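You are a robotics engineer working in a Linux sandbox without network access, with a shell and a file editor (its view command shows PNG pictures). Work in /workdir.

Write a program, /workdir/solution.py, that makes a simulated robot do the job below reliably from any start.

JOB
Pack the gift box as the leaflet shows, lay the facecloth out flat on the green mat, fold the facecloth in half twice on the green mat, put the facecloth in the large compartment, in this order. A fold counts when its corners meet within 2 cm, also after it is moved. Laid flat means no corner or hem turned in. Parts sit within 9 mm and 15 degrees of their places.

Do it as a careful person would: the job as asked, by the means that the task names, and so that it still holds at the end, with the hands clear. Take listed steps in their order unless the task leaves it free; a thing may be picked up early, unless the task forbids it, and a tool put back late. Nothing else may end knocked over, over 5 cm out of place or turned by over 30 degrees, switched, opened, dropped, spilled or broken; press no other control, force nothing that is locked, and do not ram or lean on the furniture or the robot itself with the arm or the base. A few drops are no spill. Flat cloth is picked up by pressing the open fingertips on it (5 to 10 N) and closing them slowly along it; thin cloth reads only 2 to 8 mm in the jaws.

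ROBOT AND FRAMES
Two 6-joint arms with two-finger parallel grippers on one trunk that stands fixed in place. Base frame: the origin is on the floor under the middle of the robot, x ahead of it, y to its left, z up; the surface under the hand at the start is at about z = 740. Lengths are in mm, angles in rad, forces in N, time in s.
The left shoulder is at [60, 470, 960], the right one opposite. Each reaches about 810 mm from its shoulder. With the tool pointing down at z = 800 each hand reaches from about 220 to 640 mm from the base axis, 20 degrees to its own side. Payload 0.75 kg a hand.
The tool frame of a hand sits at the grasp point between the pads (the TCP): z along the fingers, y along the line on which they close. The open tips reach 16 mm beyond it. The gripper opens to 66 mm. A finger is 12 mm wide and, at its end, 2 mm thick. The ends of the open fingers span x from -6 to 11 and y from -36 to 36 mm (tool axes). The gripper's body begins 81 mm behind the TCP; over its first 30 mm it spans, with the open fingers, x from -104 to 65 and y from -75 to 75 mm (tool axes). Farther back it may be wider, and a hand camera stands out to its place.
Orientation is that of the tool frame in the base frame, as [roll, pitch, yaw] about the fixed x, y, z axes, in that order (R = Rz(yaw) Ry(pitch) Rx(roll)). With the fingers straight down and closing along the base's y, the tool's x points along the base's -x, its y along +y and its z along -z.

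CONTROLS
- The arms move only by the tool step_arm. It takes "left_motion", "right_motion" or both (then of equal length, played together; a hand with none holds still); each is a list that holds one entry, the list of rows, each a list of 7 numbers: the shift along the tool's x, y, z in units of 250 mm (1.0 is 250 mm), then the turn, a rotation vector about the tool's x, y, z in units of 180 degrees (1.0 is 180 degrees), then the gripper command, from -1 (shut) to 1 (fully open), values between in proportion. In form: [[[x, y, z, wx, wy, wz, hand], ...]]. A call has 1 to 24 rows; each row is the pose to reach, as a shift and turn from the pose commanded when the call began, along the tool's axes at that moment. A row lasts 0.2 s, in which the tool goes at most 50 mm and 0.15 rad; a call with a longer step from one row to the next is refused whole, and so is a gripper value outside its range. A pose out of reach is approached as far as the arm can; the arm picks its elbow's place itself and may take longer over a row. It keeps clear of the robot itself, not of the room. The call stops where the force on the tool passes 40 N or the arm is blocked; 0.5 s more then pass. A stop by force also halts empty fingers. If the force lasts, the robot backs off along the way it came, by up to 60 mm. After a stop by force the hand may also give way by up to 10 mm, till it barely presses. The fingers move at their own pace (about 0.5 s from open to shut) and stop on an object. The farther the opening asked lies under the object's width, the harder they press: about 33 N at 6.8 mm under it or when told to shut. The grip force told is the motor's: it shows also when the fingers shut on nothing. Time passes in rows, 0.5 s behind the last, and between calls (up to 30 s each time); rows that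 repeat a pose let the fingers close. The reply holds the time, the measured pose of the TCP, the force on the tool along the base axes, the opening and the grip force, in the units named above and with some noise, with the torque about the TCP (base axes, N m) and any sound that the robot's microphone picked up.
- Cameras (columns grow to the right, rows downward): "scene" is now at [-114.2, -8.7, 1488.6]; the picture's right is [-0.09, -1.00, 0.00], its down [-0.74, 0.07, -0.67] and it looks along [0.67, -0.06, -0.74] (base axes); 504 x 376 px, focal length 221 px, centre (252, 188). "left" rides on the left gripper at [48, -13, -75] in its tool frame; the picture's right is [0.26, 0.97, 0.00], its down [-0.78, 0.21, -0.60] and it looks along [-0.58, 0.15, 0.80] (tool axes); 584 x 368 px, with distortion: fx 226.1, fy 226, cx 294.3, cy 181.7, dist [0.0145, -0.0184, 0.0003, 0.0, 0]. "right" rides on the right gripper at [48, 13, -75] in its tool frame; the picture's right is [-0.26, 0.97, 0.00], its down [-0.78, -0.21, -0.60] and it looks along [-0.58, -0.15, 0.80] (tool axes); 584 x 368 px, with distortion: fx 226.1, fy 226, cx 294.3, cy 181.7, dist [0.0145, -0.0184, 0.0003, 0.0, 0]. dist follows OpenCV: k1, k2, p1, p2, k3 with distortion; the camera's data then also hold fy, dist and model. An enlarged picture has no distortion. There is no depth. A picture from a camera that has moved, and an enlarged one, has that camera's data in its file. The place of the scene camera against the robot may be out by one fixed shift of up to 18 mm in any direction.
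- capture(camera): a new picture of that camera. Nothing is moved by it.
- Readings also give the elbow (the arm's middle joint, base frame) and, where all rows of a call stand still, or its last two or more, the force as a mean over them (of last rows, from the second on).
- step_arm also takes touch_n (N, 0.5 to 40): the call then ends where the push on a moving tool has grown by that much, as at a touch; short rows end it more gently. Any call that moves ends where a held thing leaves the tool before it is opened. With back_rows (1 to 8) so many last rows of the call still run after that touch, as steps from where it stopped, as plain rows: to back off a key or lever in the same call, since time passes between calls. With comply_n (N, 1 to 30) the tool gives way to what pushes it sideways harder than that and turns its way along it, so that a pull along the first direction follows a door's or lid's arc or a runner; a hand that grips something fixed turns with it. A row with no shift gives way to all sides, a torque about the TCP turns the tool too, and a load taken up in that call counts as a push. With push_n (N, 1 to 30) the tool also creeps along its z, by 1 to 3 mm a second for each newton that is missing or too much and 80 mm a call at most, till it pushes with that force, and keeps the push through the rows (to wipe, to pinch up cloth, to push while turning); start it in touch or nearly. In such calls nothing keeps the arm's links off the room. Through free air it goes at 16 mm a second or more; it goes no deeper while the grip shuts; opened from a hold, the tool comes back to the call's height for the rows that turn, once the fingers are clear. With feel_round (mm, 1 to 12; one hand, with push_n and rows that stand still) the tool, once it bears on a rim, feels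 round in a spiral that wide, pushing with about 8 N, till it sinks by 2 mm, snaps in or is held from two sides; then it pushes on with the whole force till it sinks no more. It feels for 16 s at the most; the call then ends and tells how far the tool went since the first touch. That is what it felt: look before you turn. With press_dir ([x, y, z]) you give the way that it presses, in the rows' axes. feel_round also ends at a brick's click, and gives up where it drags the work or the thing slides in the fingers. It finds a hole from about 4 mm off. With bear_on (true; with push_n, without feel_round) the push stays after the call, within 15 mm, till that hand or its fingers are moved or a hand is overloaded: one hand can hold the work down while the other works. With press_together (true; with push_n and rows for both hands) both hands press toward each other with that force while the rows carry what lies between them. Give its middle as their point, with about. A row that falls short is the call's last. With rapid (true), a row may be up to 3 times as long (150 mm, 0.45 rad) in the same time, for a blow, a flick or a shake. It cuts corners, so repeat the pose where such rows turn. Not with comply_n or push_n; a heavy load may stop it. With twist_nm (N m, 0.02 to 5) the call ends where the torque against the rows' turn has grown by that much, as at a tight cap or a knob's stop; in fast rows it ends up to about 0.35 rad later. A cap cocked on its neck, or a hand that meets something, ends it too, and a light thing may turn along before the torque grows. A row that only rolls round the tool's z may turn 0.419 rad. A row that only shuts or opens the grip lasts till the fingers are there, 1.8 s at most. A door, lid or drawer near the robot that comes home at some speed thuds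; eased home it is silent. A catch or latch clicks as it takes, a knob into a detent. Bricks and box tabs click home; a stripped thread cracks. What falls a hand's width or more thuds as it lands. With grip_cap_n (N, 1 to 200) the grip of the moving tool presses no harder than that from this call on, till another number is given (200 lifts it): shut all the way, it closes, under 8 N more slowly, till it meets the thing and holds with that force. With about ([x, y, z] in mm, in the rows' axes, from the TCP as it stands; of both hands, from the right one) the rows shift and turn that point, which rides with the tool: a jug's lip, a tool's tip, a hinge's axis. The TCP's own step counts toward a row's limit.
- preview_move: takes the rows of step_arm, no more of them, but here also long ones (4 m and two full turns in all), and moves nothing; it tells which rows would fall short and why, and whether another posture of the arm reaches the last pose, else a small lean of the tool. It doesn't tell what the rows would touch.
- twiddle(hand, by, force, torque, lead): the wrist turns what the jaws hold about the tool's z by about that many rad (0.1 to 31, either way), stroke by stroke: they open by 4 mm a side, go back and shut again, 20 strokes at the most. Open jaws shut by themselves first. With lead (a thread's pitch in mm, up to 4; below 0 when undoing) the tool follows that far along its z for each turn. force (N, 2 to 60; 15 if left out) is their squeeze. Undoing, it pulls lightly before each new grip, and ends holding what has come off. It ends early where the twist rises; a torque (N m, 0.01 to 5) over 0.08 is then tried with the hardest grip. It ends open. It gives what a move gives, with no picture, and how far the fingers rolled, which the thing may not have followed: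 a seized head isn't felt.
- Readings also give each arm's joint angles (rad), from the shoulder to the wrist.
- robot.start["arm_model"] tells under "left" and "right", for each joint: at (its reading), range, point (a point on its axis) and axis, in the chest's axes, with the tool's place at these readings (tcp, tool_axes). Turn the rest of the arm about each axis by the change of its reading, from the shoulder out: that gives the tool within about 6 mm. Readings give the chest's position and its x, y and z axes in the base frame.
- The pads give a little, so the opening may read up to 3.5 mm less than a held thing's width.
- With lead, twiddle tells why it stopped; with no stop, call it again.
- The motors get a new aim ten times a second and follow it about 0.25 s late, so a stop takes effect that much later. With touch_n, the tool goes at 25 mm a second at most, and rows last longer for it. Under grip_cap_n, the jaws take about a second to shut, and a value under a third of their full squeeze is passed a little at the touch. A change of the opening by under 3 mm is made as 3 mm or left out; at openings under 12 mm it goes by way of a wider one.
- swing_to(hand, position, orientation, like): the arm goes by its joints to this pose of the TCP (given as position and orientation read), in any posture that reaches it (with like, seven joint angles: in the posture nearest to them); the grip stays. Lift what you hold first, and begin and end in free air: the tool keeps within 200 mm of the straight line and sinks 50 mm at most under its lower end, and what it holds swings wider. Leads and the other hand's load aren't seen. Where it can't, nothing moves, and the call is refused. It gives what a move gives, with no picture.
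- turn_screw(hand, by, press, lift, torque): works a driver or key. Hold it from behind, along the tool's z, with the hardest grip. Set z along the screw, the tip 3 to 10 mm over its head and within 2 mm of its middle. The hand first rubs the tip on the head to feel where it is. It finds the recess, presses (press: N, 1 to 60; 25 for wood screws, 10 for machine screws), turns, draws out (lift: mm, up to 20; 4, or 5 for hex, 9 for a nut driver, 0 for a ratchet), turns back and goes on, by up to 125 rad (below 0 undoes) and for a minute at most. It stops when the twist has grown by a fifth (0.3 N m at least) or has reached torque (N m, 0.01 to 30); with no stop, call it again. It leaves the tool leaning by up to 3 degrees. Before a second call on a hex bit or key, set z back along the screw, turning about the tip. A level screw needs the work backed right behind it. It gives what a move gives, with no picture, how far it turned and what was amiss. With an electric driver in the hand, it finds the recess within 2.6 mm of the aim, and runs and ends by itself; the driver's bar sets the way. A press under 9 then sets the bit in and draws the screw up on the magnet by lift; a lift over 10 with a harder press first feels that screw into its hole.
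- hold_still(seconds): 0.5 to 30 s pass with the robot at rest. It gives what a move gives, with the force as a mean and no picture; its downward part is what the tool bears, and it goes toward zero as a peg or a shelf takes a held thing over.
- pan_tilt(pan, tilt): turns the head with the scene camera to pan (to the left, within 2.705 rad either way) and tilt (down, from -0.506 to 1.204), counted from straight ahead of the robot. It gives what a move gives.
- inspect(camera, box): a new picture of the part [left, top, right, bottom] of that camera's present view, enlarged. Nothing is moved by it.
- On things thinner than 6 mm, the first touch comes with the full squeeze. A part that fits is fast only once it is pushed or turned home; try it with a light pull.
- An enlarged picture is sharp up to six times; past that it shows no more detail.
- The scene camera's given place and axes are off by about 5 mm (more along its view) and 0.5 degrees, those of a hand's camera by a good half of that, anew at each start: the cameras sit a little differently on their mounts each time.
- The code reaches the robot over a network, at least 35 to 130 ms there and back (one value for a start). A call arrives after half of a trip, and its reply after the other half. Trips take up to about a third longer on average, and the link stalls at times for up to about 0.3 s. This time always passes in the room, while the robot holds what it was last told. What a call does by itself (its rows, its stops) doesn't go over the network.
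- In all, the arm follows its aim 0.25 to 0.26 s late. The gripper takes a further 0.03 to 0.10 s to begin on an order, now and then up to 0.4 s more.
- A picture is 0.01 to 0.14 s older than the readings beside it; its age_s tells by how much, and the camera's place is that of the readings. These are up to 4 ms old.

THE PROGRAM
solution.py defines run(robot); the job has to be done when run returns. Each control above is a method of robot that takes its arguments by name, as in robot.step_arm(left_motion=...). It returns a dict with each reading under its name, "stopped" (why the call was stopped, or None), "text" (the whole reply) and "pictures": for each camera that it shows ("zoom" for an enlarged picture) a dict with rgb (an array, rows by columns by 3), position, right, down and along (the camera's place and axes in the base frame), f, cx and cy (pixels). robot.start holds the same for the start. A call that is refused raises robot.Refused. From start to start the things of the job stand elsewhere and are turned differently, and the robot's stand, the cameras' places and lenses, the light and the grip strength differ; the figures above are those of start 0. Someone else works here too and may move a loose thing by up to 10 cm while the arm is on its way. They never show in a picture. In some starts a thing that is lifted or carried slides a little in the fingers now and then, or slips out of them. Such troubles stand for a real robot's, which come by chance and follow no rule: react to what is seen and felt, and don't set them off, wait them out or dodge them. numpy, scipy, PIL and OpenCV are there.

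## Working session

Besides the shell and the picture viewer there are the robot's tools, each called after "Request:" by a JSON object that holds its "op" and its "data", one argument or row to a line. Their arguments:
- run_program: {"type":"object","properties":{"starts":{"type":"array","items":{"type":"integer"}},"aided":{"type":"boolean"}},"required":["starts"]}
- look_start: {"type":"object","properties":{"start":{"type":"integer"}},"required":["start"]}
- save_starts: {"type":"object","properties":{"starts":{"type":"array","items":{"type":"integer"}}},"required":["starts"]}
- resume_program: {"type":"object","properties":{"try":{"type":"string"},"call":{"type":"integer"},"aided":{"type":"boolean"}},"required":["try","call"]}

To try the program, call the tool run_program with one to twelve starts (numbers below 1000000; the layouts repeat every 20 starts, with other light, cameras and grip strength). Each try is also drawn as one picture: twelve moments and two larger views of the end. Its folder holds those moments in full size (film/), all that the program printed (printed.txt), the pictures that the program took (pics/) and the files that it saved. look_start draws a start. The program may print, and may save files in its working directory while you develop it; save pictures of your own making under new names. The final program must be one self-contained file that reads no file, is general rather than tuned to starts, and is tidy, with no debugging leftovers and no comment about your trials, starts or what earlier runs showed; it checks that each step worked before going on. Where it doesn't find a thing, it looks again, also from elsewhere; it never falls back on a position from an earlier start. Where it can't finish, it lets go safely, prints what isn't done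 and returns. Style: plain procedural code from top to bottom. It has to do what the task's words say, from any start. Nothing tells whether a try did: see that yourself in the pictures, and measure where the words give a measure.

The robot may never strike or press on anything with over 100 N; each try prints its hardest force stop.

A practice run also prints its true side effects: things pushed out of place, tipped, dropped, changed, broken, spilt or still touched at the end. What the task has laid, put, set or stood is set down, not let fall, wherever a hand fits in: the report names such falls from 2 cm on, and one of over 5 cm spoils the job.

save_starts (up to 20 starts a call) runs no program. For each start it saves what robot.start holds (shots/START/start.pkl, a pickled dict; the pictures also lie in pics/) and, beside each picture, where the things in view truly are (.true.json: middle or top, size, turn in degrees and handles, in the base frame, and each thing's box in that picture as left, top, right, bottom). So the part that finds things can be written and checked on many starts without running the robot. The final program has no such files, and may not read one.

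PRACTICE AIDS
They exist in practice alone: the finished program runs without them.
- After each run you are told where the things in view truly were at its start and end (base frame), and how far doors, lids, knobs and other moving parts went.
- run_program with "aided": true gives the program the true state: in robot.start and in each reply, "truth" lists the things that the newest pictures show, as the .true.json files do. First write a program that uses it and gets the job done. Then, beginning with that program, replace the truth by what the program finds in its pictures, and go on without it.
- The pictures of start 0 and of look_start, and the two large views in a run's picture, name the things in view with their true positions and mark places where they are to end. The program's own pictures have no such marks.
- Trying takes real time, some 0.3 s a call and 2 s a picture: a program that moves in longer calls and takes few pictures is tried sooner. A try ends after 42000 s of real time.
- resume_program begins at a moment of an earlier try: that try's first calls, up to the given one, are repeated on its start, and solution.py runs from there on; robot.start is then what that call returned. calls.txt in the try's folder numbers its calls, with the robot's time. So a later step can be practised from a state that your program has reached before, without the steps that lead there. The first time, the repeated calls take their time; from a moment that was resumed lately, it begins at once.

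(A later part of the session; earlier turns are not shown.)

```bash
cd /workdir; cat dev/m2_calib.py dev/m5_clothsee.py
```

```text
# ---------------------------------------------------------------- mat, box and calibration

MAT_HALF, MAT_TOP = 175.0, TABLE + 4
BOX_LONG, BOX_WIDE, BOX_TOP, BOX_FLOOR, WALL = 167.5, 103.5, TABLE + 40, TABLE + 3, 3.0
DIVIDER_TOP, DIVIDER_X = TABLE + 36, (30.5, 99.5)
ARM_DOUBT = np.r_[np.radians([1.2, 0.6, 0.6, 3, 3, 3]), 5, 5, 3, np.radians([0.3, 0.3]), 2, 2, 2, np.radians([0.3] * 3)]
SCENE_DOUBT = np.r_[10, 10, 10, np.radians([0.5] * 3)]


def rectangle(half_x, half_y, z):
    """The sides of a level rectangle, anticlockwise."""
    corners = [(half_x, -half_y, z), (half_x, half_y, z), (-half_x, half_y, z), (-half_x, -half_y, z)]
    return list(zip(corners, corners[1:] + corners[:1]))


def place_frame(place):
    """The frame of a thing that lies flat at [x, y, yaw]; its z stays that of the room."""
    return flat_frame(place[0], place[1], 0, place[2])


def find_mat(view, near=(450, 130), reach=260):
    """Rough place of the mat: a green square with no green round it."""
    inside, outside = (along_segments(rectangle(MAT_HALF + d, MAT_HALF + d, MAT_TOP), 25)[0] for d in (-8, 8))
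    green = np.clip((greenness(view, 1.0) - 0.25) * 5, -1, 1)
    weights = np.r_[np.ones(len(inside)), -np.ones(len(outside))] / (2 * len(inside))
    return best_place(*search_places([(view, green, np.r_[inside, outside], weights)], near, reach, np.arange(-24, 25, 1.5)))


def find_box(view, near=(450, -170), reach=260):
    """Rough place of the box: red walls round a floor that is not red."""
    walls = np.concatenate([along_segments(rectangle(BOX_LONG - 2, BOX_WIDE - 2, z), 20)[0] for z in (TABLE + 12, TABLE + 32)])
    floor = level_grid((-100, 20), (-50, 51), BOX_FLOOR, 25).reshape(-1, 3)
    red = np.clip((-greenness(view, 1.0) - 0.35) * 3, 0, 1)
    weights = np.r_[np.full(len(walls), 1 / len(walls)), np.full(len(floor), -1 / len(floor))]
    return best_place(*search_places([(view, red, np.r_[walls, floor], weights)], near, reach, np.arange(-30, 31, 1.5)))


def landmark_edges(name, eye):
    """Edges of the mat or box as (kind, points, directions) in its frame, as seen from `eye` in that frame.

    A step edge has the green of the mat, or the red of the box, on its left as seen from the eye.
    """
    if name == 'mat':
        lines = [pair for g in range(-150, 151, 50)
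                 for pair in (((g, -150, MAT_TOP), (g, 150, MAT_TOP)), ((-150, g, MAT_TOP), (150, g, MAT_TOP)))]
        return [('grid', *along_segments(lines, 10)), ('green', *along_segments(rectangle(MAT_HALF, MAT_HALF, MAT_TOP), 10))]
    outer, inner = (BOX_LONG, BOX_WIDE), (BOX_LONG - WALL, BOX_WIDE - WALL)
    steps = []
    for k, (a, b) in enumerate(rectangle(*outer, BOX_TOP)):
        from_outside = np.cross(np.subtract(b, a), eye - a)[2] < 0
        steps.append(rectangle(*inner, BOX_TOP)[k][::-1] if from_outside else (a, b))
    side = BOX_WIDE - WALL - 3
    dividers = [((x, -side, DIVIDER_TOP), (x, side, DIVIDER_TOP)) for x in DIVIDER_X]
    dividers += [((DIVIDER_X[0] + 4, y, DIVIDER_TOP), (DIVIDER_X[1] - 4, y, DIVIDER_TOP)) for y in (-50.75, 0, 50.75)]
    dividers += [((DIVIDER_X[1] + 4, y, DIVIDER_TOP), (BOX_LONG - 8, y, DIVIDER_TOP)) for y in (-33.8, 33.8)]
    return [('red', *along_segments(steps, 8)), ('divider', *along_segments(dividers, 8))]


def match_landmark(view, name, place, search):
    """Look `search` pixels to either side of the landmark's edges: (points, pixels, normals) of those found."""
    matrix = place_frame(place)
    if 'colour' not in view:
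        view['colour'], view['clear'] = np.dstack([blur(view['rgb'][..., 1], 0.7), greenness(view)]), clear_of_fingers(view)
    offsets = np.arange(-search - 4, search + 4.1, 0.5)
    inner, found = offsets[8:-8], []
    for kind, points, directions in landmark_edges(name, carry(np.linalg.inv(matrix), view['frame'][:3, 3])):
        pixels, normals, profile = cross_sections(view, view['colour'], carry(matrix, points), directions @ matrix[:3, :3].T, offsets)
        level, tint = np.log(profile[..., 0] + 8), profile[..., 1]
        left, right = tint[:, 1:-15], tint[:, 15:-1]
        if kind in ('grid', 'divider'):
            response = level[:, 8:-8] - np.maximum(level[:, 1:-15], level[:, 15:-1])
            if kind == 'grid':
                response *= np.minimum(left, right) > 0.2
            shape = profile[:, 8:-8, 0] * (response > 0.03)
        else:
            sense = 1 if kind == 'green' else -1
            response = sense * (left - right) * (sense * left > 0.3) * (sense * right < 0.45) / 5
            shape = abs(profile[:, 10:-6, 0] - profile[:, 6:-10, 0]) * (response > 0.05)
        offset, height = peaks(shape * np.maximum(response, 0) ** 0.25, inner)
        pixels = pixels + normals * offset[:, None]
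        good = (height > 0) & in_picture(view, pixels, 6) & (sample(view['clear'], pixels) > 0.9)
        if kind in ('grid', 'divider') and search > 9:
            good[:] = False
        found.append((points[good], pixels[good], normals[good]))
    return [np.concatenate(parts) for parts in zip(*found)]


def edge_gaps(view, camera, place, match):
    points, pixels, normals = match
    return np.sum((project(view, carry(place_frame(place), points), camera) - pixels) * normals, axis=1)


def robust_fit(gaps, start, doubt, scale, centre=None, rounds=4):
    """Gauss-Newton fit with Cauchy weights on the gaps and a normal prior on the parameters."""
    x = np.array(start, float)
    centre = x.copy() if centre is None else centre
    for _ in range(rounds):
        base = gaps(x)
        slopes = np.stack([(gaps(x + 1e-3 * doubt[k] * np.eye(len(x))[k]) - base) / 1e-3 for k in range(len(x))], axis=1)
        weights = 1 / (scale ** 2 + base ** 2)
        x = x - doubt * np.linalg.solve(slopes.T * weights @ slopes + np.eye(len(x)), slopes.T @ (weights * base) + (x - centre) / doubt)
    return x


def align_view(view, names, spread):
    """Match a view with the landmarks from a rough camera pose; keeps the matches in the view."""
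    told = view['frame']
    pivot = (told @ np.linalg.inv(S['camera'][view['name']]))[:3, 3] if view['name'] != 'scene' else told[:3, 3]

    def moved(x):
        return frame(rot(x[3:]), pivot - rot(x[3:]) @ pivot + x[:3]) @ told

    x = np.zeros(6)
    for search in [s for s in (45, 32, 22, 14, 9, 6, 4, 3) if s <= spread]:
        view['matches'] = {name: match_landmark(view, name, S[name], search) for name in names}
        x = robust_fit(lambda x: np.concatenate([edge_gaps(view, moved(x), S[name], m) for name, m in view['matches'].items()]),
                       x, np.r_[[4.0] * 3, [0.03] * 3], search / 3, np.zeros(6), 3)
        view['frame'] = moved(x)
    gaps = np.concatenate([edge_gaps(view, view['frame'], S[name], m) for name, m in view['matches'].items()])
    return int(np.sum(abs(gaps) < 1)), len(gaps)


def adjust(views):
    """Fit both arms, the head camera, the mat and the box to the matches of all views at once."""
    def unpack(x):
        return dict(left=x[:17], right=x[17:34], scene=x[34:40], mat=x[40:43], box=x[43:46])

    def gaps(x):
        values, result = unpack(x), []
        for view in views:
            camera = camera_frame(view, values[view['name']])
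            result += [edge_gaps(view, camera, values[name], match) for name, match in view['matches'].items()]
        return np.concatenate(result)

    start = np.r_[S['errors']['left'], S['errors']['right'], S['scene_error'], S['mat'], S['box']]
    doubt = np.r_[ARM_DOUBT, ARM_DOUBT, SCENE_DOUBT, [100.0] * 6]
    for scale in (6.0, 1.0):
        start = robust_fit(gaps, start, doubt, scale, np.r_[np.zeros(40), start[40:]], 3)
    values = unpack(start)
    S.update(errors={hand: values[hand] for hand in HANDS}, scene_error=values['scene'], mat=values['mat'], box=values['box'])
    for view in views:
        view['frame'] = camera_frame(view)
    return float(np.median(abs(gaps(start))))


def on_mat(x, y, z=MAT_TOP):
    return carry(place_frame(S['mat']), (x, y, z))


def in_box(x, y, z=BOX_FLOOR):
    return carry(place_frame(S['box']), (x, y, z))


def seen_from(name, points):
    """The points in the frame of the mat or of the box."""
    return carry(np.linalg.inv(place_frame(S[name])), points)


def mat_corners(beyond=0.0, z=MAT_TOP):
    return np.array([on_mat(x * (MAT_HALF + beyond), y * (MAT_HALF + beyond), z) for x in (-1, 1) for y in (-1, 1)])


def look_at_box():
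    return look_at([in_box(x, y, z) for x in (-BOX_LONG, BOX_LONG) for y in (-BOX_WIDE, BOX_WIDE) for z in (TABLE, BOX_TOP + 55)], 30)


def follow(name, view):
    """Fit the mat or the box anew to a view of the head camera, in case it has been moved; False if it is not seen."""
    for place in (S[name], None):
        if place is None:
            view = look_at([S[name] * (1, 1, 0) + (x, y, TABLE) for x in (-280, 280) for y in (-280, 280)], 0)
            place = dict(mat=find_mat, box=find_box)[name](view, S[name], 130)[0]
        for search in (14, 9, 5, 3):
            match = match_landmark(view, name, place, search)
            place = robust_fit(lambda x: edge_gaps(view, view['frame'], x, match), place, vec(10, 10, 3), search / 4, rounds=3)
        close = np.sum(abs(edge_gaps(view, view['frame'], place, match)) < 0.8)
        log(name, place - S[name], close, len(match[0]))
        if close > max(45, 0.55 * len(match[0])):
            S[name] = place if norm(place - S[name]) > 0.8 else S[name]
            return True
    return False


def within_reach(hand, pose):
    """The pose, drawn toward the shoulder as far as needed for the arm to reach it."""
    pose = np.array(pose, float)
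    for _ in range(40):
        if reachable(hand, pose):
            break
        pose[:2] += 10 * unit(S['shoulder'][hand][:2] - pose[:2])
    return pose


def calibrate():
    """Find the mat and the box, then fit the errors of both arms and all cameras to pictures of them."""
    for hand in HANDS:
        pin_command(hand)
    park(*HANDS)
    for pan, tilt in ((-0.1, 0.8), (0.15, 0.9), (-0.3, 0.9)):
        S['reply'] = S['robot'].pan_tilt(pan=pan, tilt=tilt)
        S['mat'], score = find_mat(look('scene'))
        if score > 0.4:
            break
    else:
        raise RuntimeError('the green mat was not found')
    S['box'] = vec(S['mat'][0], S['mat'][1] - 310, 0)
    views = [look_at(mat_corners(), 35)]
    align_view(views[0], ['mat'], 22)
    adjust(views)
    S['box'], score = find_box(look_at([(200, -450, TABLE), (700, 100, TABLE), (200, 100, TABLE), (700, -450, TABLE)]))
    if score < 0.25:
        raise RuntimeError('the gift box was not found')
    views.append(look_at_box())
    align_view(views[1], ['box'], 14)
    adjust(views)
    stations = {
        'left': [pose_at(on_mat(-120, 0, TABLE + 240), 0), pose_at(on_mat(-170, -90, TABLE + 140), 25),
                 pose_at(on_mat(-190, 90, TABLE + 110), -10, 20, 70), pose_at(on_mat(-60, 140, TABLE + 130), -90),
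                 pose_at(on_mat(70, 130, TABLE + 140), -150), pose_at(on_mat(30, -40, TABLE + 170), -45, 25),
                 pose_at(on_mat(-150, 30, TABLE + 380), -20, 10)],
        'right': [pose_at(on_mat(-150, -190, TABLE + 230), 55, 10), pose_at(on_mat(-160, -110, TABLE + 140), 25, 25, 60),
                  pose_at(on_mat(-90, -170, TABLE + 130), 115, 20, 60), pose_at(in_box(10, 0, TABLE + 160), 10, 10),
                  pose_at(in_box(-40, 50, TABLE + 190), -70), pose_at(in_box(-190, -30, TABLE + 190), 15),
                  pose_at(in_box(-30, -190, TABLE + 230), 90)]}
    for hand in HANDS:
        taken = 0
        for station in stations[hand]:
            station = within_reach(hand, station)
            go(hand, [shifted(S['aim'][hand], max(0, station[2] - S['aim'][hand][2]) * UP), station] if taken else station)
            view = look(hand)
            names = ['mat'] if hand == 'left' or taken == 0 else ['mat', 'box']
            close, found = align_view(view, names, (45, 22, 14, 9)[min(taken, 3)])
            if close > max(50, 0.6 * found):
                views.append(view)
                adjust(views)
                taken += 1
                S['aim'][hand] = frame_pose(hand, tool_now(hand))
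        if taken < 4:
            raise RuntimeError(f'the {hand} hand could not be calibrated')
        park(hand)
    for view in views:
        align_view(view, list(view['matches']), 4)
    for name in ('scene', *HANDS):
        tints = np.concatenate([np.diff(log_colour(view), axis=2)[hull_mask(view, mat_corners(-10)) & view['clear']]
                                for view in views if view['name'] == name])
        S['mat_tint'][name] = np.median(tints[tints[:, 0] > np.percentile(tints[:, 0], 40)], axis=0)
    return adjust(views)


# ---------------------------------------------------------------- seeing the cloth

SIDE = 278.0                                # of the facecloth
PITCH = 1.5                                 # of a top view


def disc(radius):
    size = 2 * int(round(radius)) + 1
    return cv2.getStructuringElement(cv2.MORPH_ELLIPSE, (size, size))


def morph(mask, operation, radius):
    return cv2.morphologyEx(mask.astype(np.uint8), operation, disc(radius)) > 0


def largest_part(mask):
    labels, count = ndimage.label(mask)
    return labels == np.argmax(np.bincount(labels.ravel(), minlength=2)[1:]) + 1


def tint(view, sigma=0.8):
    """log(green / red) and log(blue / green), counted from what this camera makes of the mat."""
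    return np.diff(log_colour(view, sigma), axis=2) - S['mat_tint'][view['name']]


def cloth_mask(view, region):
    """The facecloth's pixels, yellow with white stripes, within the outline of the points `region`."""
    scale = view['focal'][0] / norm(np.mean(region, axis=0) - view['frame'][:3, 3])
    green, blue = np.moveaxis(tint(view), 2, 0)
    on, level = hull_mask(view, mat_corners(-3)), blur(view['rgb'][..., 1], 0.8)
    allowed = hull_mask(view, region) & clear_of_fingers(view) & (green < -0.27) & (green > -0.95)
    allowed &= on | (level > 0.3 * np.percentile(level[allowed], 90)) if allowed.any() else False
    yellow = morph(allowed & (blue < -0.36), cv2.MORPH_OPEN, 1.5 * scale)
    yellow &= largest_part(morph(yellow, cv2.MORPH_CLOSE, 11 * scale))
    if not yellow.any():
        return yellow
    bright = view['rgb'][..., 1] > 0.8 * np.median(view['rgb'][..., 1][yellow])
    white = morph(allowed & bright & (blue > -0.01), cv2.MORPH_OPEN, 2 * scale) & morph(yellow, cv2.MORPH_DILATE, 14 * scale)
    between = allowed & morph(yellow | white, cv2.MORPH_CLOSE, 11 * scale)
    rims = allowed & (green < -0.32) & on & (bright | morph(yellow, cv2.MORPH_DILATE, 16 * scale))
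    rims = morph(rims, cv2.MORPH_OPEN, 1.2 * scale)
    return ndimage.binary_fill_holes(largest_part(morph(yellow | white | between | rims, cv2.MORPH_CLOSE, 2 * scale)))


def grain(view):
    """The fine texture of a picture, at an even contrast."""
    level = np.log(view['rgb'][..., :2].mean(axis=2) + 8)
    detail = blur(level, 0.6) - blur(level, 2.2)
    return detail / np.sqrt(blur(detail ** 2, 2.5) + 2e-5) * clear_of_fingers(view)


def relief(views, mask, origin, normal, depths):
    """The places of the first view's masked pixels, by matching the views on planes `depths` along `normal`."""
    low, high = np.maximum([columns.min() - 8, rows.min() - 8], 0), np.array([columns.max(), rows.max()]) + 9
    crop = np.s_[low[1]:high[1], low[0]:high[0]]
    grains = [grain(view) for view in views]
    own, inside, eye = grains[0][crop], mask[crop].astype(np.float32), views[0]['frame'][:3, 3]
    frame_corners = vec((0, 0), (1, 0), (1, 1), (0, 1)) * (high - low)
    lines, scores = sight_lines(views[0], frame_corners + low), []
    for depth in depths:
        on_plane = eye + lines * (((origin - eye) @ normal + depth) / (lines @ normal))[:, None]
        agree = energy = 0
        for view, other in zip(views[1:], grains[1:]):
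            warp = cv2.getPerspectiveTransform(np.float32(frame_corners), np.float32(project(view, on_plane)))
            other = cv2.warpPerspective(other, warp, own.shape[::-1], flags=cv2.INTER_LINEAR | cv2.WARP_INVERSE_MAP)
            agree, energy = agree + own * other, energy + (own ** 2 * (other != 0) + other ** 2) / 2
        scores.append(sum(share * blur(agree * inside, sigma) / (blur(energy * inside, sigma) + 0.05) for sigma, share in ((2.5, 0.6), (7, 0.4))))
    depth, score = np.zeros((2, *own.shape), np.float32)
    depth[mask[crop]], score[mask[crop]] = peaks(np.array(scores)[:, mask[crop]].T, depths)
    sure = score > 0.4
    sure &= abs(depth - ndimage.median_filter(nearest_values(depth, sure), 15)) < 6
    patches = ndimage.label(sure & (ndimage.morphological_gradient(nearest_values(depth, sure), 3) < 8))[0]
    sure = (patches > 0) & (np.bincount(patches.ravel())[patches] > 120)
    depth = cv2.medianBlur(nearest_values(depth, sure), 5)[mask[crop]]
    lines = sight_lines(views[0], np.c_[columns, rows])
    return eye + lines * (((origin - eye) @ normal + depth) / (lines @ normal))[:, None]


def nearest_values(image, known):
    """The image with every unknown pixel taken from the nearest known one."""
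    return image[tuple(ndimage.distance_transform_edt(~known, return_distances=False, return_indices=True))]


def top_view(points, floor):
    """The cloth from straight above: heights over `floor` on a grid, and its outline (anticlockwise, every mm)."""
    origin = points[:, :2].min(axis=0) - 30
    cells = np.round((points[:, :2] - origin) / PITCH).astype(int)
    height = np.full(cells.max(axis=0) + 21, -99, np.float32)
    np.maximum.at(height, tuple(cells.T), points[:, 2] - floor)
    seen = height > -99
    mask = ndimage.binary_fill_holes(largest_part(morph(morph(seen, cv2.MORPH_CLOSE, 2), cv2.MORPH_OPEN, 1)))
    rim = max(cv2.findContours(mask.astype(np.uint8), cv2.RETR_EXTERNAL, cv2.CHAIN_APPROX_NONE)[0], key=len)[:, 0, ::-1]
    rim = ndimage.gaussian_filter1d(origin + PITCH * rim, 1.2, axis=0, mode='wrap')
    length = np.r_[0, np.cumsum(np.linalg.norm(np.diff(rim, axis=0), axis=1))]
    outline = np.stack([np.interp(np.arange(length[-1]), length, rim[:, k]) for k in (0, 1)], axis=1)
    return dict(origin=origin, mask=mask, height=nearest_values(height, seen) * mask, outline=outline, floor=floor,
                area=mask.sum() * PITCH ** 2, middle=np.r_[origin + PITCH * np.argwhere(mask).mean(axis=0), floor])


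def top_values(cloth, key, points):
    return sample(cloth[key], ((np.asarray(points)[..., :2] - cloth['origin']) / PITCH)[..., ::-1])


def fit_line(points):
    """Middle, direction (from the first point toward the last) and scatter of a run of points."""
    middle = points.mean(axis=0)
    _, spread, axes = np.linalg.svd(points - middle, full_matrices=False)
    return middle, axes[0] * np.sign(axes[0] @ (points[-1] - points[0])), spread[-1] / np.sqrt(len(points))


def crossing(a, u, b, v):
    return a + u * np.linalg.lstsq(np.c_[u, -v], b - a, rcond=None)[0][0]


def outline_corners(cloth):
    """The outline's convex corners, each with a `doubt` that is low for a true corner lying single and flat."""
    outline, found = cloth['outline'], []
    back, ahead = (unit(np.roll(outline, k, axis=0) - outline) for k in (24, -24))
    bend = np.degrees(np.arctan2(ahead[:, 0] * back[:, 1] - ahead[:, 1] * back[:, 0], np.sum(ahead * back, axis=1))) % 360
    for k in np.nonzero((bend == ndimage.minimum_filter1d(bend, 31, mode='wrap')) & (bend < 148))[0]:
        (a, u, rough_a), (b, v, rough_b) = (fit_line(outline[(k + sense * np.arange(6, 42)) % len(outline)]) for sense in (1, -1))
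        tip, inward = crossing(a, u, b, v), np.r_[unit(u + v), 0]
        blunt, angle = norm(tip - outline[k]), np.degrees(np.arccos(np.clip(u @ v, -1, 1)))
        tip = np.r_[tip if blunt < 6 else outline[k], cloth['floor']]
        heights = top_values(cloth, 'height', [tip[:2] + s * u + t * v for s in range(6, 40, 4) for t in range(6, 46 - s, 4)])
        doubt = abs(angle - 90) / 12 + max(0, blunt - 3) / 3 + (rough_a + rough_b) / 1.5 + max(0, np.percentile(heights, 80) - 7) / 4
        found.append(dict(tip=tip, inward=inward, sides=(np.r_[u, 0], np.r_[v, 0]), angle=angle, height=float(np.median(heights)), doubt=doubt))
    return sorted(found, key=lambda corner: corner['doubt'])


def table_region():
    """The space in which the cloth may lie: the mat, the table to its left, and a little more."""
    return np.array([on_mat(x, y, z) for x in (-215, 260) for y in (-215, 330) for z in (TABLE, TABLE + 70)])


def rough_outline(region):
    """Points round the cloth as the head camera sees it, taken to lie on the mat."""
    view = look_at(region, 0)
    mask = cloth_mask(view, region)
    if mask.sum() < 300:
        raise RuntimeError('the facecloth was not found')
    rim = cv2.findContours(mask.astype(np.uint8), cv2.RETR_EXTERNAL, cv2.CHAIN_APPROX_NONE)[0][0][::6, 0]
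    return on_level(view, rim, MAT_TOP + 6)


def survey_poses(hand, points):
    """Three hand poses, as near and as steep as may be, from which all these points are seen."""
    target = (points.min(axis=0) + points.max(axis=0)) / 2
    out = unit((target - S['shoulder'][hand]) * (1, 1, 0))
    side, options = np.cross(UP, out), []
    for reach, slant, turn, dip in itertools.product((280, 340, 400, 460, 520, 580), (5, 15, 25, 33), (0, -30, 30, -60, 60), (13, 17, 21, 25)):
        eye = target + reach * (np.cos(np.radians(slant)) * UP - np.sin(np.radians(slant)) * out)
        eyes = [eye + reach * (a * side - b * out) for a, b in ((0.14, 0.05), (0, 0), (-0.1, 0.11))]
        pose = camera_pose(hand, eye, target, bearing(out) + turn, dip)
        if reachable(hand, pose):
            cost = reach + 5 * slant + abs(turn) / 2 + 100 * max(0, 10 - free_margin(hand, pose, points))
            options.append((cost, eyes, bearing(out) + turn, dip))
    for _, eyes, yaw, dip in sorted(options, key=lambda option: option[0]):
        poses = [camera_pose(hand, eye, target, yaw, dip) for eye in eyes]
        if all(reachable(hand, pose) for pose in poses):
            return poses
    raise RuntimeError('the facecloth lies out of reach')


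def survey_cloth(hand='left'):
    """Look at the lying cloth from three places and return its top view."""
    rough, views = rough_outline(table_region()), []
    for pose in survey_poses(hand, rough):
        go(hand, pose, 66, step=40, turn=7.5, rest=2)
        views.append(look_at(rough, 60, hand))
        told = views[-1]['frame']
        close, found = align_view(views[-1], ['mat'], 4)
        if close < max(40, 0.7 * found):
            views[-1]['frame'] = told
    views = views[1:] + views[:1]
    mask = cloth_mask(views[0], np.r_[table_region()])
    cloth = top_view(relief(views, mask, on_mat(0, 0), UP, np.arange(-9, 100, 1.5)), MAT_TOP)
    cloth['corners'] = outline_corners(cloth)
    return cloth


def flat_view(height=3.0):
    """The top view of a cloth that lies low on the mat, from the head camera alone."""
    region = np.r_[mat_corners(60), mat_corners(60, MAT_TOP + 30)]
    view = look_at(region, 0)
    follow('mat', view)
    rows, columns = np.nonzero(cloth_mask(view, mat_corners(120)))
    if len(rows) < 300:
        rows, columns = np.nonzero(cloth_mask(view := look_at(table_region(), 0), table_region()))
    if len(rows) < 300:
        raise RuntimeError('the facecloth was not found')
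    cloth = top_view(on_level(view, np.c_[columns, rows], MAT_TOP + height), MAT_TOP)
    cloth['corners'] = outline_corners(cloth)
    return cloth


def corner_toward(cloth, direction):
    """The point of the outline that lies farthest toward this bearing on the mat."""
    way = heading(S['mat'][2] + direction)[:2]
    return np.r_[cloth['outline'][np.argmax(cloth['outline'] @ way)] + way, cloth['floor']]


def nearest_rim(cloth, point):
    return np.r_[cloth['outline'][np.argmin(np.linalg.norm(cloth['outline'] - point[:2], axis=1))], cloth['floor']]


def square_corners(cloth):
    """Near right, near left, far left and far right corner."""
    return np.array([corner_toward(cloth, direction) for direction in (-135, 135, 45, -45)])


def hem_lengths(cloth):
    """Of the near, left, far and right hem."""
    corners = square_corners(cloth)
    return np.linalg.norm(np.roll(corners, -1, axis=0) - corners, axis=1)


def bulge(cloth):
    """How far the outline strays from the straight lines between the four corners."""
    corners = np.float32(square_corners(cloth)[:, :2])
    return max(abs(cv2.pointPolygonTest(corners, (float(x), float(y)), True)) for x, y in cloth['outline'][::4])


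def lies_flat(cloth):
    """Whether the whole square of the cloth is seen, and on the mat."""
    on = abs(seen_from('mat', square_corners(cloth))[:, :2]).max() < MAT_HALF
    return on and cloth['area'] > 0.995 * SIDE ** 2 and hem_lengths(cloth).min() > SIDE - 11 and bulge(cloth) < 14


def near_hem_is_free(cloth):
    """Whether both ends of the hem toward the robot look like true corners."""
    return cloth['area'] > 0.6 * SIDE ** 2 and SIDE - 22 < hem_lengths(cloth)[0] < SIDE + 25
```

```bash
cd /workdir; cat dev/m6_cloth.py
```

```text
# ---------------------------------------------------------------- handling the cloth

def tips_now(hand):
    return carry(tool_now(hand), (0, 0, TIP))


def tips_pose(point, yaw, lean):
    """The hand pose with the fingertips at this point; `lean` is a level vector in degrees."""
    pose = np.r_[point, yaw, lean[:2]]
    return shifted(pose, -TIP * pose_frame(pose)[:3, 2])


def outward(hand, point):
    return unit((point[:3] - S['shoulder'][hand]) * (1, 1, 0))


def clear_of_box(hand, pose):
    """Whether the gripper's body, which is a cross seen from the fingers, keeps off the box and the goods."""
    skin = S['skin'][hand]
    return clearance(carry(pose_frame(pose), skin[(abs(skin[:, 0]) < 50) | (abs(skin[:, 1]) < 40)])) > 8


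def hold_pose(hand, point, yaw, lean=(0, 0, 0)):
    """A pose with the fingertips at this point that leans outward as far as the arm's reach calls for."""
    for extra in sorted(range(-30, 85, 2), key=abs):
        pose = tips_pose(point, yaw, lean + extra * outward(hand, point))
        if reachable(hand, pose):
            return pose
    raise RuntimeError(f'the {hand} hand cannot reach {np.round(point)}')


def pinch_pose(hand, point, across, prefer=0.0, also=(0, 0, 0)):
    """A pose with both fingertips down at the point, closing at right angles to the bearing `across` if it can.

    `prefer` is the wished yaw, counted from the arm's own bearing.  None if the point is out of reach.
    """
    out, options = bearing(outward(hand, point)), []
    for half_turn, swerve, lean in itertools.product((0, 180), (0, -10, 10, -20, 20, -30, 30, -45, 45, -60, 60), range(-30, 46, 3)):
        yaw = out + wrap(across + half_turn + swerve - out)
        options.append((2 * abs(swerve) + abs(lean) + abs(yaw - out - prefer) / 6, yaw, lean))
    for _, yaw, lean in sorted(options):
        pose = tips_pose(point + 6 * abs(np.sin(np.radians(lean))) * UP, yaw, lean * heading(yaw))
        if all(reachable(hand, shifted(pose, shift)) and clear_of_box(hand, shifted(pose, shift)) for shift in (-6 * UP, 60 * UP, also)):
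            return pose
    return None


def holds_cloth(hand):
    return opening(hand) > 0.7


def squeeze(*hands):
    """Jaws that stopped early on soft folds press only lightly: order them shut afresh."""
    for _ in range(3):
        weak = [hand for hand in hands if S['reply'][hand + '_finger_force'] < 14 and opening(hand) > 4.5]
        if weak:
            log('weak', [(opening(h), S['reply'][h + '_finger_force']) for h in weak])
            set_jaws({hand: max(3.3, opening(hand) - 6) for hand in weak})
            log(' mid', [(opening(h), S['reply'][h + '_finger_force']) for h in weak])
            set_jaws({hand: 0 for hand in weak})
            log(' now', [(opening(h), S['reply'][h + '_finger_force']) for h in weak])


def pinch(poses, height, width=34.0, lift=30.0):
    """Press open fingertips on cloth that lies so high over the poses, shut them slowly and lift a little."""
    def raised(by):
        return {hand: within_reach(hand, shifted(pose, by * UP)) for hand, pose in poses.items()}

    if any(pose is None for pose in poses.values()):
        return False
    move_pair([raised(height + 100), raised(height + 35)], widths={hand: width for hand in poses}, step=40, turn=7.5)
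    settle(*poses, within=2, tries=1)
    for depth in (3, 6, 9):
        move_pair([raised(height + 5), raised(-depth)], step=12)
        for _ in range(6):
            widths = [*np.arange(max(map(opening, poses)) - 7, 7, -7), 0]
            if play({hand: [pose] * len(widths) for hand, pose in raised(-depth).items()}, {hand: widths for hand in poses}):
                break
        squeeze(*poses)
        log('pinch', depth, [(opening(h), S['reply'][h + '_finger_force'], S['reply'][h + '_ft_force'][2], round(float(tips_now(h)[2] - MAT_TOP), 1)) for h in poses])
        move_pair([raised(lift)], widths={hand: 0 for hand in poses}, step=12)
        poses = {hand: pose for hand, pose in poses.items() if not holds_cloth(hand)}
        if not poses:
            return True
        width = min(width + 8, 66)
        set_jaws({hand: width for hand in poses})
    return False


def grip_pose(hand, point, body, prefer=0.0):
    """The pose for a pinch whose ridge runs toward the bearing `body`; remembers that way in the hand."""
    pose = pinch_pose(hand, point, body, prefer)
    S['body'][hand] = 0.0 if pose is None else wrap(body - pose[3])
    return pose


def pinch_near_hem(cloth):
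    """Each hand pinches its end of the hem that lies toward the robot."""
    right, left = (corner_toward(cloth, direction) for direction in (-135, 135))
    along = unit(left - right)
    inward = 22 * np.cross(along, UP)
    return pinch({'right': grip_pose('right', right + inward + 18 * along, bearing(along)),
                  'left': grip_pose('left', left + inward - 18 * along, bearing(-along))}, 10, 40)


def yaw_for(hand, body_bearing, point):
    """The yaw at which the held cloth leaves the fingers toward this bearing, within the wrist's range."""
    out = bearing(outward(hand, point))
    return out + np.clip(wrap(body_bearing - S['body'][hand] - out), -140, 140)


def side_pose(point, back):
    """The right hand level, camera below, pointing to the left at this point from so far back."""
    return pose_at(point - (0, back, 0), 75, 90, 90)


def block(middle, half_x, half_y, below, above):
    return np.array([middle + (x, y, z) for x in (-half_x, half_x) for y in (-half_y, half_y) for z in (-below, above)])


def lowest_point(near):
    """The lowest tip of the hanging cloth and the way up from it, from three pictures of the right hand."""
    sights = []
    for aside in (-45, 45, 0):
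        go('right', side_pose(near + (aside, 0, 10), 175), 66, rest=2)
        view = look('right')
        rows, columns = np.nonzero(cloth_mask(view, block(near, 130, 110, 45, 220)))
        if len(rows) < 200:
            return None, None
        lines = sight_lines(view, np.c_[columns, rows])
        sights.append((view['frame'][:3, 3], unit(lines[np.argsort(lines[:, 2] / lines[:, 1])[:6]].mean(axis=0))))
    across = np.concatenate([np.eye(3) - np.outer(line, line) for _, line in sights])
    aims = np.concatenate([eye - line * (line @ eye) for eye, line in sights])
    tip = np.linalg.lstsq(across, aims, rcond=None)[0]
    eye = sights[-1][0]
    spokes = eye + lines * (tip[1] - eye[1]) / lines[:, 1:2] - tip
    ring = spokes[abs(np.linalg.norm(spokes, axis=1) - 24) < 5]
    log('tip', tip, 'residual', norm(across @ tip - aims), 'true', corners()[corners()[:, 2].argmin()], 'ring', len(ring))
    if norm(across @ tip - aims) > 5 or len(ring) < 20:
        return tip, None
    return tip, unit(ring.mean(axis=0))


def take_lowest_corner():
    """The left hand lifts the cloth clear, and the right one takes the corner that hangs lowest."""
    near = vec(S['box'][0] - 95, S['mat'][1] - 90, TABLE + 150)
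    rise, top = tips_now('left') * (1, 1, 0) + (MAT_TOP + 200) * UP, near + (0, 25, 370)
    go('left', [hold_pose('left', rise, S['aim']['left'][3]), hold_pose('left', top, yaw_for('left', -90, top))], step=35)
    go('right', [pose_at(near + vec(0, -230, 110), 60, 30, 90), pose_at(near + vec(0, -195, 40), 75, 80, 90)], 66, step=40, turn=7.5)
    for _ in range(7):
        tip, inward = lowest_point(near) if holds_cloth('left') else (None, None)
        if tip is None:
            return False
        if np.any(abs(tip - near - (0, 0, 15)) > (38, 55, 30)):
            top += np.clip(near - tip, -60, 60)
            go('left', hold_pose('left', top, S['aim']['left'][3]), step=15, rest=8)
        elif inward is not None:
            grip = tip + 20 * inward
            go('right', side_pose(grip, 90))
            settle('right', within=2, tries=1)
            go('right', side_pose(grip, -4), step=15, rest=1)
            set_jaws({'right': 0}, 3)
            if holds_cloth('right'):
                S['body']['right'] = 0.0
                return holds_cloth('left')
            go('right', side_pose(grip, 100), 66)
    return False


def pair_poses(right_tips, line, span, splay=0.0, left_rise=0.0, lean=0.0):
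    """Both hands' poses for holding the cloth, the left one `span` away toward the bearing `line`.

    `splay` turns the hands toward the cloth where it trails on the right of that line.
    """
    points = {'right': right_tips, 'left': right_tips + np.sqrt(span ** 2 - left_rise ** 2) * heading(line) + left_rise * UP}
    bodies = {'right': line - splay, 'left': line + 180 + splay}
    return {hand: hold_pose(hand, point, yaw_for(hand, bodies[hand], point), lean * heading(line - 90)) for hand, point in points.items()}


def move_pair(path, **options):
    """Take both hands through a list of pair poses; True if both still hold the cloth."""
    move({hand: [poses[hand] for poses in path] for hand in path[0]}, **options)
    return all(holds_cloth(hand) for hand in path[0])


def tent_poses(dragged, z, span, splay=0, left_rise=0):
    return pair_poses(on_mat(-135, -95, MAT_TOP + z) + dragged * heading(-15), 75, span, splay, left_rise)


def lay_tent():
    """Stretch the cloth between two opposite corners and drag it down, so that a third corner trails toward the robot."""
    span = hands_apart()
    start = tent_poses(60, 300, 0.93 * span)
    move_pair([{hand: (S['aim'][hand] + start[hand]) / 2 for hand in HANDS}, start], step=25, turn=5)
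    span = stretch(lambda span: tent_poses(60, 300, span), span)
    if not move_pair([tent_poses(0, 225, span)], step=20, rest=3):
        return False
    H['tag'] = 'tent'; look_at([tips_now('left'), tips_now('right'), on_mat(-150, 50)], 60); cloth_log('tent'); H['tag'] = None
    return move_pair([tent_poses(15, 175, span), tent_poses(115, 85, span, -10), tent_poses(160, 60, span, -20, -50)], step=18)


def hands_apart():
    return norm(tips_now('left') - tips_now('right'))


def stretch(poses_at, span):
    """Part the hands from this span until the cloth holds them back; returns the span that keeps it taut."""
    while span < 400 and move_pair([poses_at(span)], step=10, rest=1) and span - hands_apart() < 7:
        span += 18
    log('stretch', span, hands_apart())
    return hands_apart() + 5


def sheet_poses(x, z, span, lean=0):
    return pair_poses(on_mat(x, -122, MAT_TOP + z), 90 + S['mat'][2], span, lean=lean)


def raise_sheet(x):
    """Lift the cloth by two neighbouring corners until it hangs taut above x; returns the span."""
    span = min(hands_apart(), 230)
    start = sheet_poses(x, 295, span)
    move_pair([{hand: (S['aim'][hand] + start[hand]) / 2 for hand in HANDS}, start], step=25, turn=5)
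    return stretch(lambda span: sheet_poses(x, 295, span), span + 15)


def lay_square():
    """Stretch the cloth between two neighbouring corners and drag it down flat toward the robot."""
    lean, back, x0 = H.get('variant', (35, 0, 120))
    span = raise_sheet(0)
    if not move_pair([sheet_poses(x0, 285, span)], step=20, rest=4):
        return False
    H['tag'] = 'sheet'; look_at([tips_now('left'), tips_now('right'), on_mat(130, 0)], 60); cloth_log('sheet'); H['tag'] = None
    path = [(0, 260, 0), (14, 247, 0), (58, 217, 0), (159, 126, 0.4), (240 + back, 35, 1), (256 - back / 2, 15, 1)]
    if not move_pair([sheet_poses(x0 - dragged, z, span, -lean * share) for dragged, z, share in path], step=18):
        return False
    H['tag'] = 'down'; look_at([tips_now('left'), tips_now('right')], 60); cloth_log('down'); H['tag'] = None
    log('lay', lean, back, x0, seen_from('mat', tips_now('right')), seen_from('mat', tips_now('left')), S['aim']['right'][3:], S['aim']['left'][3:])
    let_go(*HANDS)
    return True


def slide(strokes, height, width=40.0):
    """Press fingertips on cloth that lies so high and draw its top layer along: a (point, shift, yaw) per hand."""
    def poses(z, share):
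        return {hand: within_reach(hand, shifted(start[hand], z * UP + share[hand])) for hand in strokes}

    start = {hand: pinch_pose(hand, point, yaw, also=shift) for hand, (point, shift, yaw) in strokes.items()}
    if any(pose is None for pose in start.values()):
        return
    still, drawn = ({hand: share * shift for hand, (_, shift, _) in strokes.items()} for share in (0, 1))
    move_pair([poses(120, still), poses(height + 25, still)], widths={hand: width for hand in strokes}, step=40, turn=7.5)
    settle(*strokes, within=2, tries=1)
    move_pair([poses(height + 8, still), poses(height - 4, still)], step=10)
    goal = {hand: tips_now(hand) + drawn[hand] for hand in strokes}
    log('pressed', [(S['reply'][h + '_ft_force'], round(tips_now(h)[2] - MAT_TOP, 1)) for h in strokes])
    for _ in range(3):
        move_pair([poses(height - 4, drawn)], step=7)
        short = {hand: (goal[hand] - tips_now(hand)) * (1, 1, 0) for hand in strokes}
        log('short', short)
        if max(map(norm, short.values())) < 2.5:
            break
        drawn = {hand: drawn[hand] + np.clip(0.8 * short[hand], -12, 12) for hand in strokes}
    there = {hand: (tips_now(hand) - carry(pose_frame(start[hand]), (0, 0, TIP))) * (1, 1, 0) for hand in strokes}
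    move_pair([poses(height + 6, there)])
    move_pair([poses(height + 30, there), poses(110, there)], step=20)


def tips_aim(hand):
    return carry(pose_frame(S['aim'][hand]), (0, 0, TIP))


def let_go(*hands):
    """Open the hands, draw them back along their fingers, and raise them."""
    set_jaws({hand: 30 for hand in hands}, 2)
    back = {hand: shifted(S['aim'][hand], -28 * pose_frame(S['aim'][hand])[:3, 2]) for hand in hands}
    move({hand: [back[hand], within_reach(hand, shifted(back[hand], 90 * UP))] for hand in hands}, step=20)


def put_down():
    """Lower whatever the hands still hold onto the mat, let go of it, and take them away."""
    shut = [hand for hand in HANDS if S['width'][hand] < 5]
    holding = [hand for hand in shut if holds_cloth(hand)]
    if len(holding) == 2 and S['aim']['left'][2] > MAT_TOP + 70:
        move_pair([sheet_poses(x, z, min(hands_apart(), 240)) for x, z in ((80, 250), (-110, 15))], step=20)
    elif len(holding) == 1 and S['aim'][holding[0]][2] > MAT_TOP + 45:
        hand, height = holding[0], S['aim'][holding[0]][2] - MAT_TOP
        park(HANDS[hand == 'left'])
        stops = [(-20, -50, height), (-100, -100, 12)] if hand == 'right' else [(20, -20, height), (-90, 110, 12)]
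        go(hand, [hold_pose(hand, on_mat(x, y, MAT_TOP + min(z, 340)), S['aim'][hand][3]) for x, y, z in stops[height < 120:]], step=20)
    if shut:
        let_go(*shut)
    park(*HANDS)


def open_out(attempt):
    """Find two neighbouring corners of a cloth that lies anyhow, and lay it down by them."""
    cloth = survey_cloth()
    tips = sorted(cloth['corners'], key=lambda corner: -norm(corner['tip'] - cloth['middle']))[:3]
    tips = tips[attempt % len(tips):] + tips[:attempt % len(tips)]
    for corner in tips:
        inward = unit(cloth['middle'] - corner['tip'])
        pose = grip_pose('left', corner['tip'] + (26 if corner['doubt'] < 4 else 18) * inward, bearing(inward))
        if pose is not None:
            break
    if not pinch({'left': pose}, corner['height']):
        return
    grip_log('first')
    if not take_lowest_corner():
        return
    H['tag'] = 'took'; look_at([tips_now('left'), tips_now('right')], 70); H['tag'] = None; grip_log('took')
    if not lay_tent():
        return
    let_go('left')
    held, corners = tips_now('right'), survey_cloth()['corners']
    for corner in [corner for corner in corners if 150 < norm(corner['tip'] - held) < 300][:1]:
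        hem = max(corner['sides'], key=lambda side: side @ (held - corner['tip']))
        if pinch({'left': grip_pose('left', corner['tip'] + 28 * corner['inward'], bearing(hem))}, corner['height']):
            grip_log('apex')
            lay_square()


def draw_out(cloth):
    """Draw the far hem away, which unrolls the near one and brings the cloth to the middle of the mat."""
    rim = seen_from('mat', np.c_[cloth['outline'], np.zeros(len(cloth['outline']))])
    y = seen_from('mat', cloth['middle'])[1]
    x = rim[abs(rim[:, 1] - y) < 15, 0].max()
    if cloth['area'] > 0.7 * SIDE ** 2 and x < 124:
        slide({'left': (on_mat(x - 18, y), (132 - x) * heading(S['mat'][2]), S['mat'][2])}, 5)
        park('left')


def flatten_cloth():
    """Open the cloth out and lay it down again until it lies flat; returns its top view."""
    openings = layings = 0
    for _ in range(16):
        cloth = flat_log('flat')
        if lies_flat(cloth):
            return cloth
        if near_hem_is_free(cloth) and layings < 2:
            layings += 1
            if pinch_near_hem(cloth):
                grip_log('near')
                lay_square()
        else:
            open_out(openings // 2)
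            openings, layings = openings + 1, 0
        put_down()
        draw_out(flat_log('laid'))
        if S['reply']['clock'] > H.get('limit', 1e9):
            return flat_log('flat')
    raise RuntimeError('the facecloth does not lie flat')


def first_fold(cloth):
    """Pinch the middles of the side hems, lift the cloth doubled, and drag it down away from the robot."""
    near_right, near_left, far_left, far_right = square_corners(cloth)
    right, left = (nearest_rim(cloth, (near + far) / 2) for near, far in ((near_right, far_right), (near_left, far_left)))
    along = unit(left - right)
    ahead = np.cross(along, UP)
    poses = {'right': grip_pose('right', right + 20 * along - 7.5 * ahead, bearing(along)), 'left': grip_pose('left', left - 20 * along - 2.5 * ahead, bearing(-along))}
    if not pinch(poses, 5, 44):
        return False
    log('pinched', [tips_now(h) - carry(pose_frame(poses[h]), (0, 0, TIP)) for h in HANDS])
    span, x = hands_apart(), seen_from('mat', (left + right) / 2)[0]
    move_pair([sheet_poses(x, 160, span), sheet_poses(-150, 160, span)], step=20)
    span = stretch(lambda span: sheet_poses(-185, 150, span), span + 10)
    move_pair([sheet_poses(-185, 145, span)], rest=2)
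    settle(*HANDS, within=8, tries=0)
    H['tag'] = 'sheet'; look_at([tips_now('left'), tips_now('right'), on_mat(-150, 0)], 60); cloth_log('sheet'); H['tag'] = None
    log('hands', tips_now('right'), tips_now('left'))
    path = [(14, 124), (55, 90), (95, 55), (135, 25), (160, 12), (175, 8)]
    return move_pair([sheet_poses(dragged - 185, z, span) for dragged, z in path], step=15)


def scoop_pose(hand, lower_tip, inward, width, yaw):
    """The pose that leans toward `inward` as far as the gripper's body allows, with the lower fingertip at this point."""
    tilt = min(55, 45 + width / 4)
    across = np.cos(np.radians(tilt)) * inward + np.sin(np.radians(tilt)) * UP
    return hold_pose(hand, lower_tip + (width / 2 + 2) * across, yaw, tilt * inward)


def scoop(hand, edge, inward, depth, width):
    """Slide the lower finger over the mat under an edge and shut the upper one on it; returns where it gripped."""
    def pose(x, z, opened=width):
        return scoop_pose(hand, edge + x * inward + z * UP, inward, opened, wrap(bearing(inward) + 90, 180))

    go(hand, [within_reach(hand, shifted(pose(-10, 0), z * UP)) for z in (130, 20)], width, step=40, turn=7.5)
    settle(hand, within=1.5, tries=2)
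    go(hand, [pose(-10, 6), pose(-10, -2)], step=8)
    level = (tips_now(hand) - tips_aim(hand))[2] - 2
    if abs(seen_from('mat', edge - 10 * inward)[:2]).max() > MAT_HALF - 3:
        level = max(level, 1.5)
        go(hand, pose(-10, level + 2))
    go(hand, pose(depth, level), step=4)
    lag = (tips_aim(hand) - tips_now(hand)) @ inward
    log('scoop level', level, 'lag', tips_now(hand) - tips_aim(hand), S['reply'][hand + '_ft_force'], S['aim'][hand])
    if lag > 6:
        go(hand, pose(depth, level + 2), rest=1)
    go(hand, pose(depth, level - 2))
    H['tag'] = 'edge'; look(hand); H['tag'] = None
    for _ in range(4):
        widths = [*np.arange(opening(hand) - 6, 9, -6), 0]
        if play({hand: [pose(depth, level - 1, max(opened, 10)) for opened in widths]}, {hand: widths}):
            break
    squeeze(hand)
    gripped = tips_now(hand)
    go(hand, pose(depth, 20, 10), 0, step=10)
    log('lifted', opening(hand), S['reply'][hand + '_finger_force'], gripped - edge)
    H['tag'] = 'edge'; look_at([edge], 90); cloth_log('edge'); H['tag'] = None
    return gripped


def short_end(cloth, side):
    """The near corner at the left (1) or right (-1) end of the folded cloth, and the way along that end."""
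    near, far = (corner_toward(cloth, side * direction) for direction in (135, 45))
    return near, unit(nearest_rim(cloth, near + 85 * unit(far - near)) - near)


def lean_back(hand, point, way, yaw, most):
    """A pose at the point with the wrist ahead of the fingers toward `way`, by `most` degrees or as many as it can."""
    poses = (tips_pose(point, yaw, -lean * way) for lean in np.arange(most, -30, -3))
    return next((pose for pose in poses if reachable(hand, pose)), None) if most else None


def slip_off(hand, way, width, aside):
    """Open, lower finger nearly still, then draw the fingers off the held edge: so far toward `way`, and up."""
    tool = pose_frame(S['aim'][hand])
    upper = tool[:3, 1] * -np.sign(tool[:3, 1] @ way)
    opened = within_reach(hand, shifted(S['aim'][hand], 0.3 * (width - opening(hand)) * (upper @ UP * UP + 0.4 * upper)))
    go(hand, opened, width, step=3, rest=1)
    first = shifted(opened, aside * way + 8 * UP)
    go(hand, [within_reach(hand, shifted(first, z * UP + extra * way)) for z, extra in ((0, 0), (35, 8), (110, 8))], step=10)


def second_fold(cloth):
    """Take both layers at the strip's left end, draw the strip away from the box, and turn that half over like a page."""
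    corner, along = short_end(cloth, 1)
    inward = np.cross(along, UP)
    gripped = scoop('left', corner + 52 * along, inward, 27, 40) - corner
    if opening('left') < 3.6:
        return False
    pull = BOX_WIDE + 168 - seen_from('box', corner_toward(cloth, -135))[1]
    go('left', shifted(S['aim']['left'], pull * heading(S['mat'][2] + 90)), step=12)
    H['tag'] = 'pulled'; corner, end_along = short_end(flat_view(), -1); cloth_log('pulled'); H['tag'] = None
    start, end = tips_aim('left') * (1, 1, 0) + MAT_TOP * UP, corner + (gripped @ along + 3) * end_along + (gripped @ inward - 4.5) * np.cross(UP, end_along)
    way, yaw = unit(end - start), bearing(end_along)
    path = [hold_pose('left', start + share * (end - start) + z * UP, yaw, lean * way) for share, z, lean in ((0.25, 62, 28), (0.5, 88, 5))]
    path += [lean_back('left', start + share * (end - start) + z * UP, way, yaw, lean) for share, z, lean in ((0.8, 62, 25), (0.97, 30, 42), (1, 18, 42))]
    go('left', path[:2], step=12)
    H['tag'] = 'turn'; look_at([start, end], 90); cloth_log('turn'); H['tag'] = None
    go('left', path[2:4], step=12)
    settle('left', within=2, tries=1)
    go('left', path[4], step=12)
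    H['tag'] = 'turn'; look_at([start, end], 90); cloth_log('turn'); H['tag'] = None
    log('end', S['aim']['left'], tips_now('left') - tips_aim('left'), corner, end_along)
    held = holds_cloth('left')
    slip_off('left', way, 36, 30)
    return held


def stow_cloth(cloth):
    """Take all four layers at their hems, lift the packet over the wall and drag it down in the large compartment."""
    def pose(y, z, lean):
        return hold_pose('right', in_box(x, y, BOX_FLOOR + z), S['box'][2], lean * heading(S['box'][2] + 90))

    corner, along = short_end(cloth, -1)
    gripped = scoop('right', corner + 52 * along, np.cross(UP, along), 30, 50) - corner
    x = -67.5 - 72 + gripped @ along
    if opening('right') < 5:
        return False
    here = seen_from('box', tips_aim('right'))[1]
    go('right', [pose(here + 25, 90, 35), pose(here + 30, 185, 25), pose(80, 185, 5), pose(80, 140, 0)], step=15, rest=3)
    H['tag'] = 'carry'; look_at([tips_now('right'), in_box(-67, 60)], 90); cloth_log('carry'); log(tips_now('right')); H['tag'] = None
    go('right', [pose(*step) for step in ((72, 113, 3), (38, 78, 12), (2, 45, 20), (-20, 20, 22), (-27, 14, 22))], step=12)
    H['tag'] = 'carry'; look_at([tips_now('right'), in_box(-67, 60)], 90); cloth_log('laid'); H['tag'] = None
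    held = holds_cloth('right')
    slip_off('right', heading(S['box'][2] - 90), 60, 8)
    return held
```

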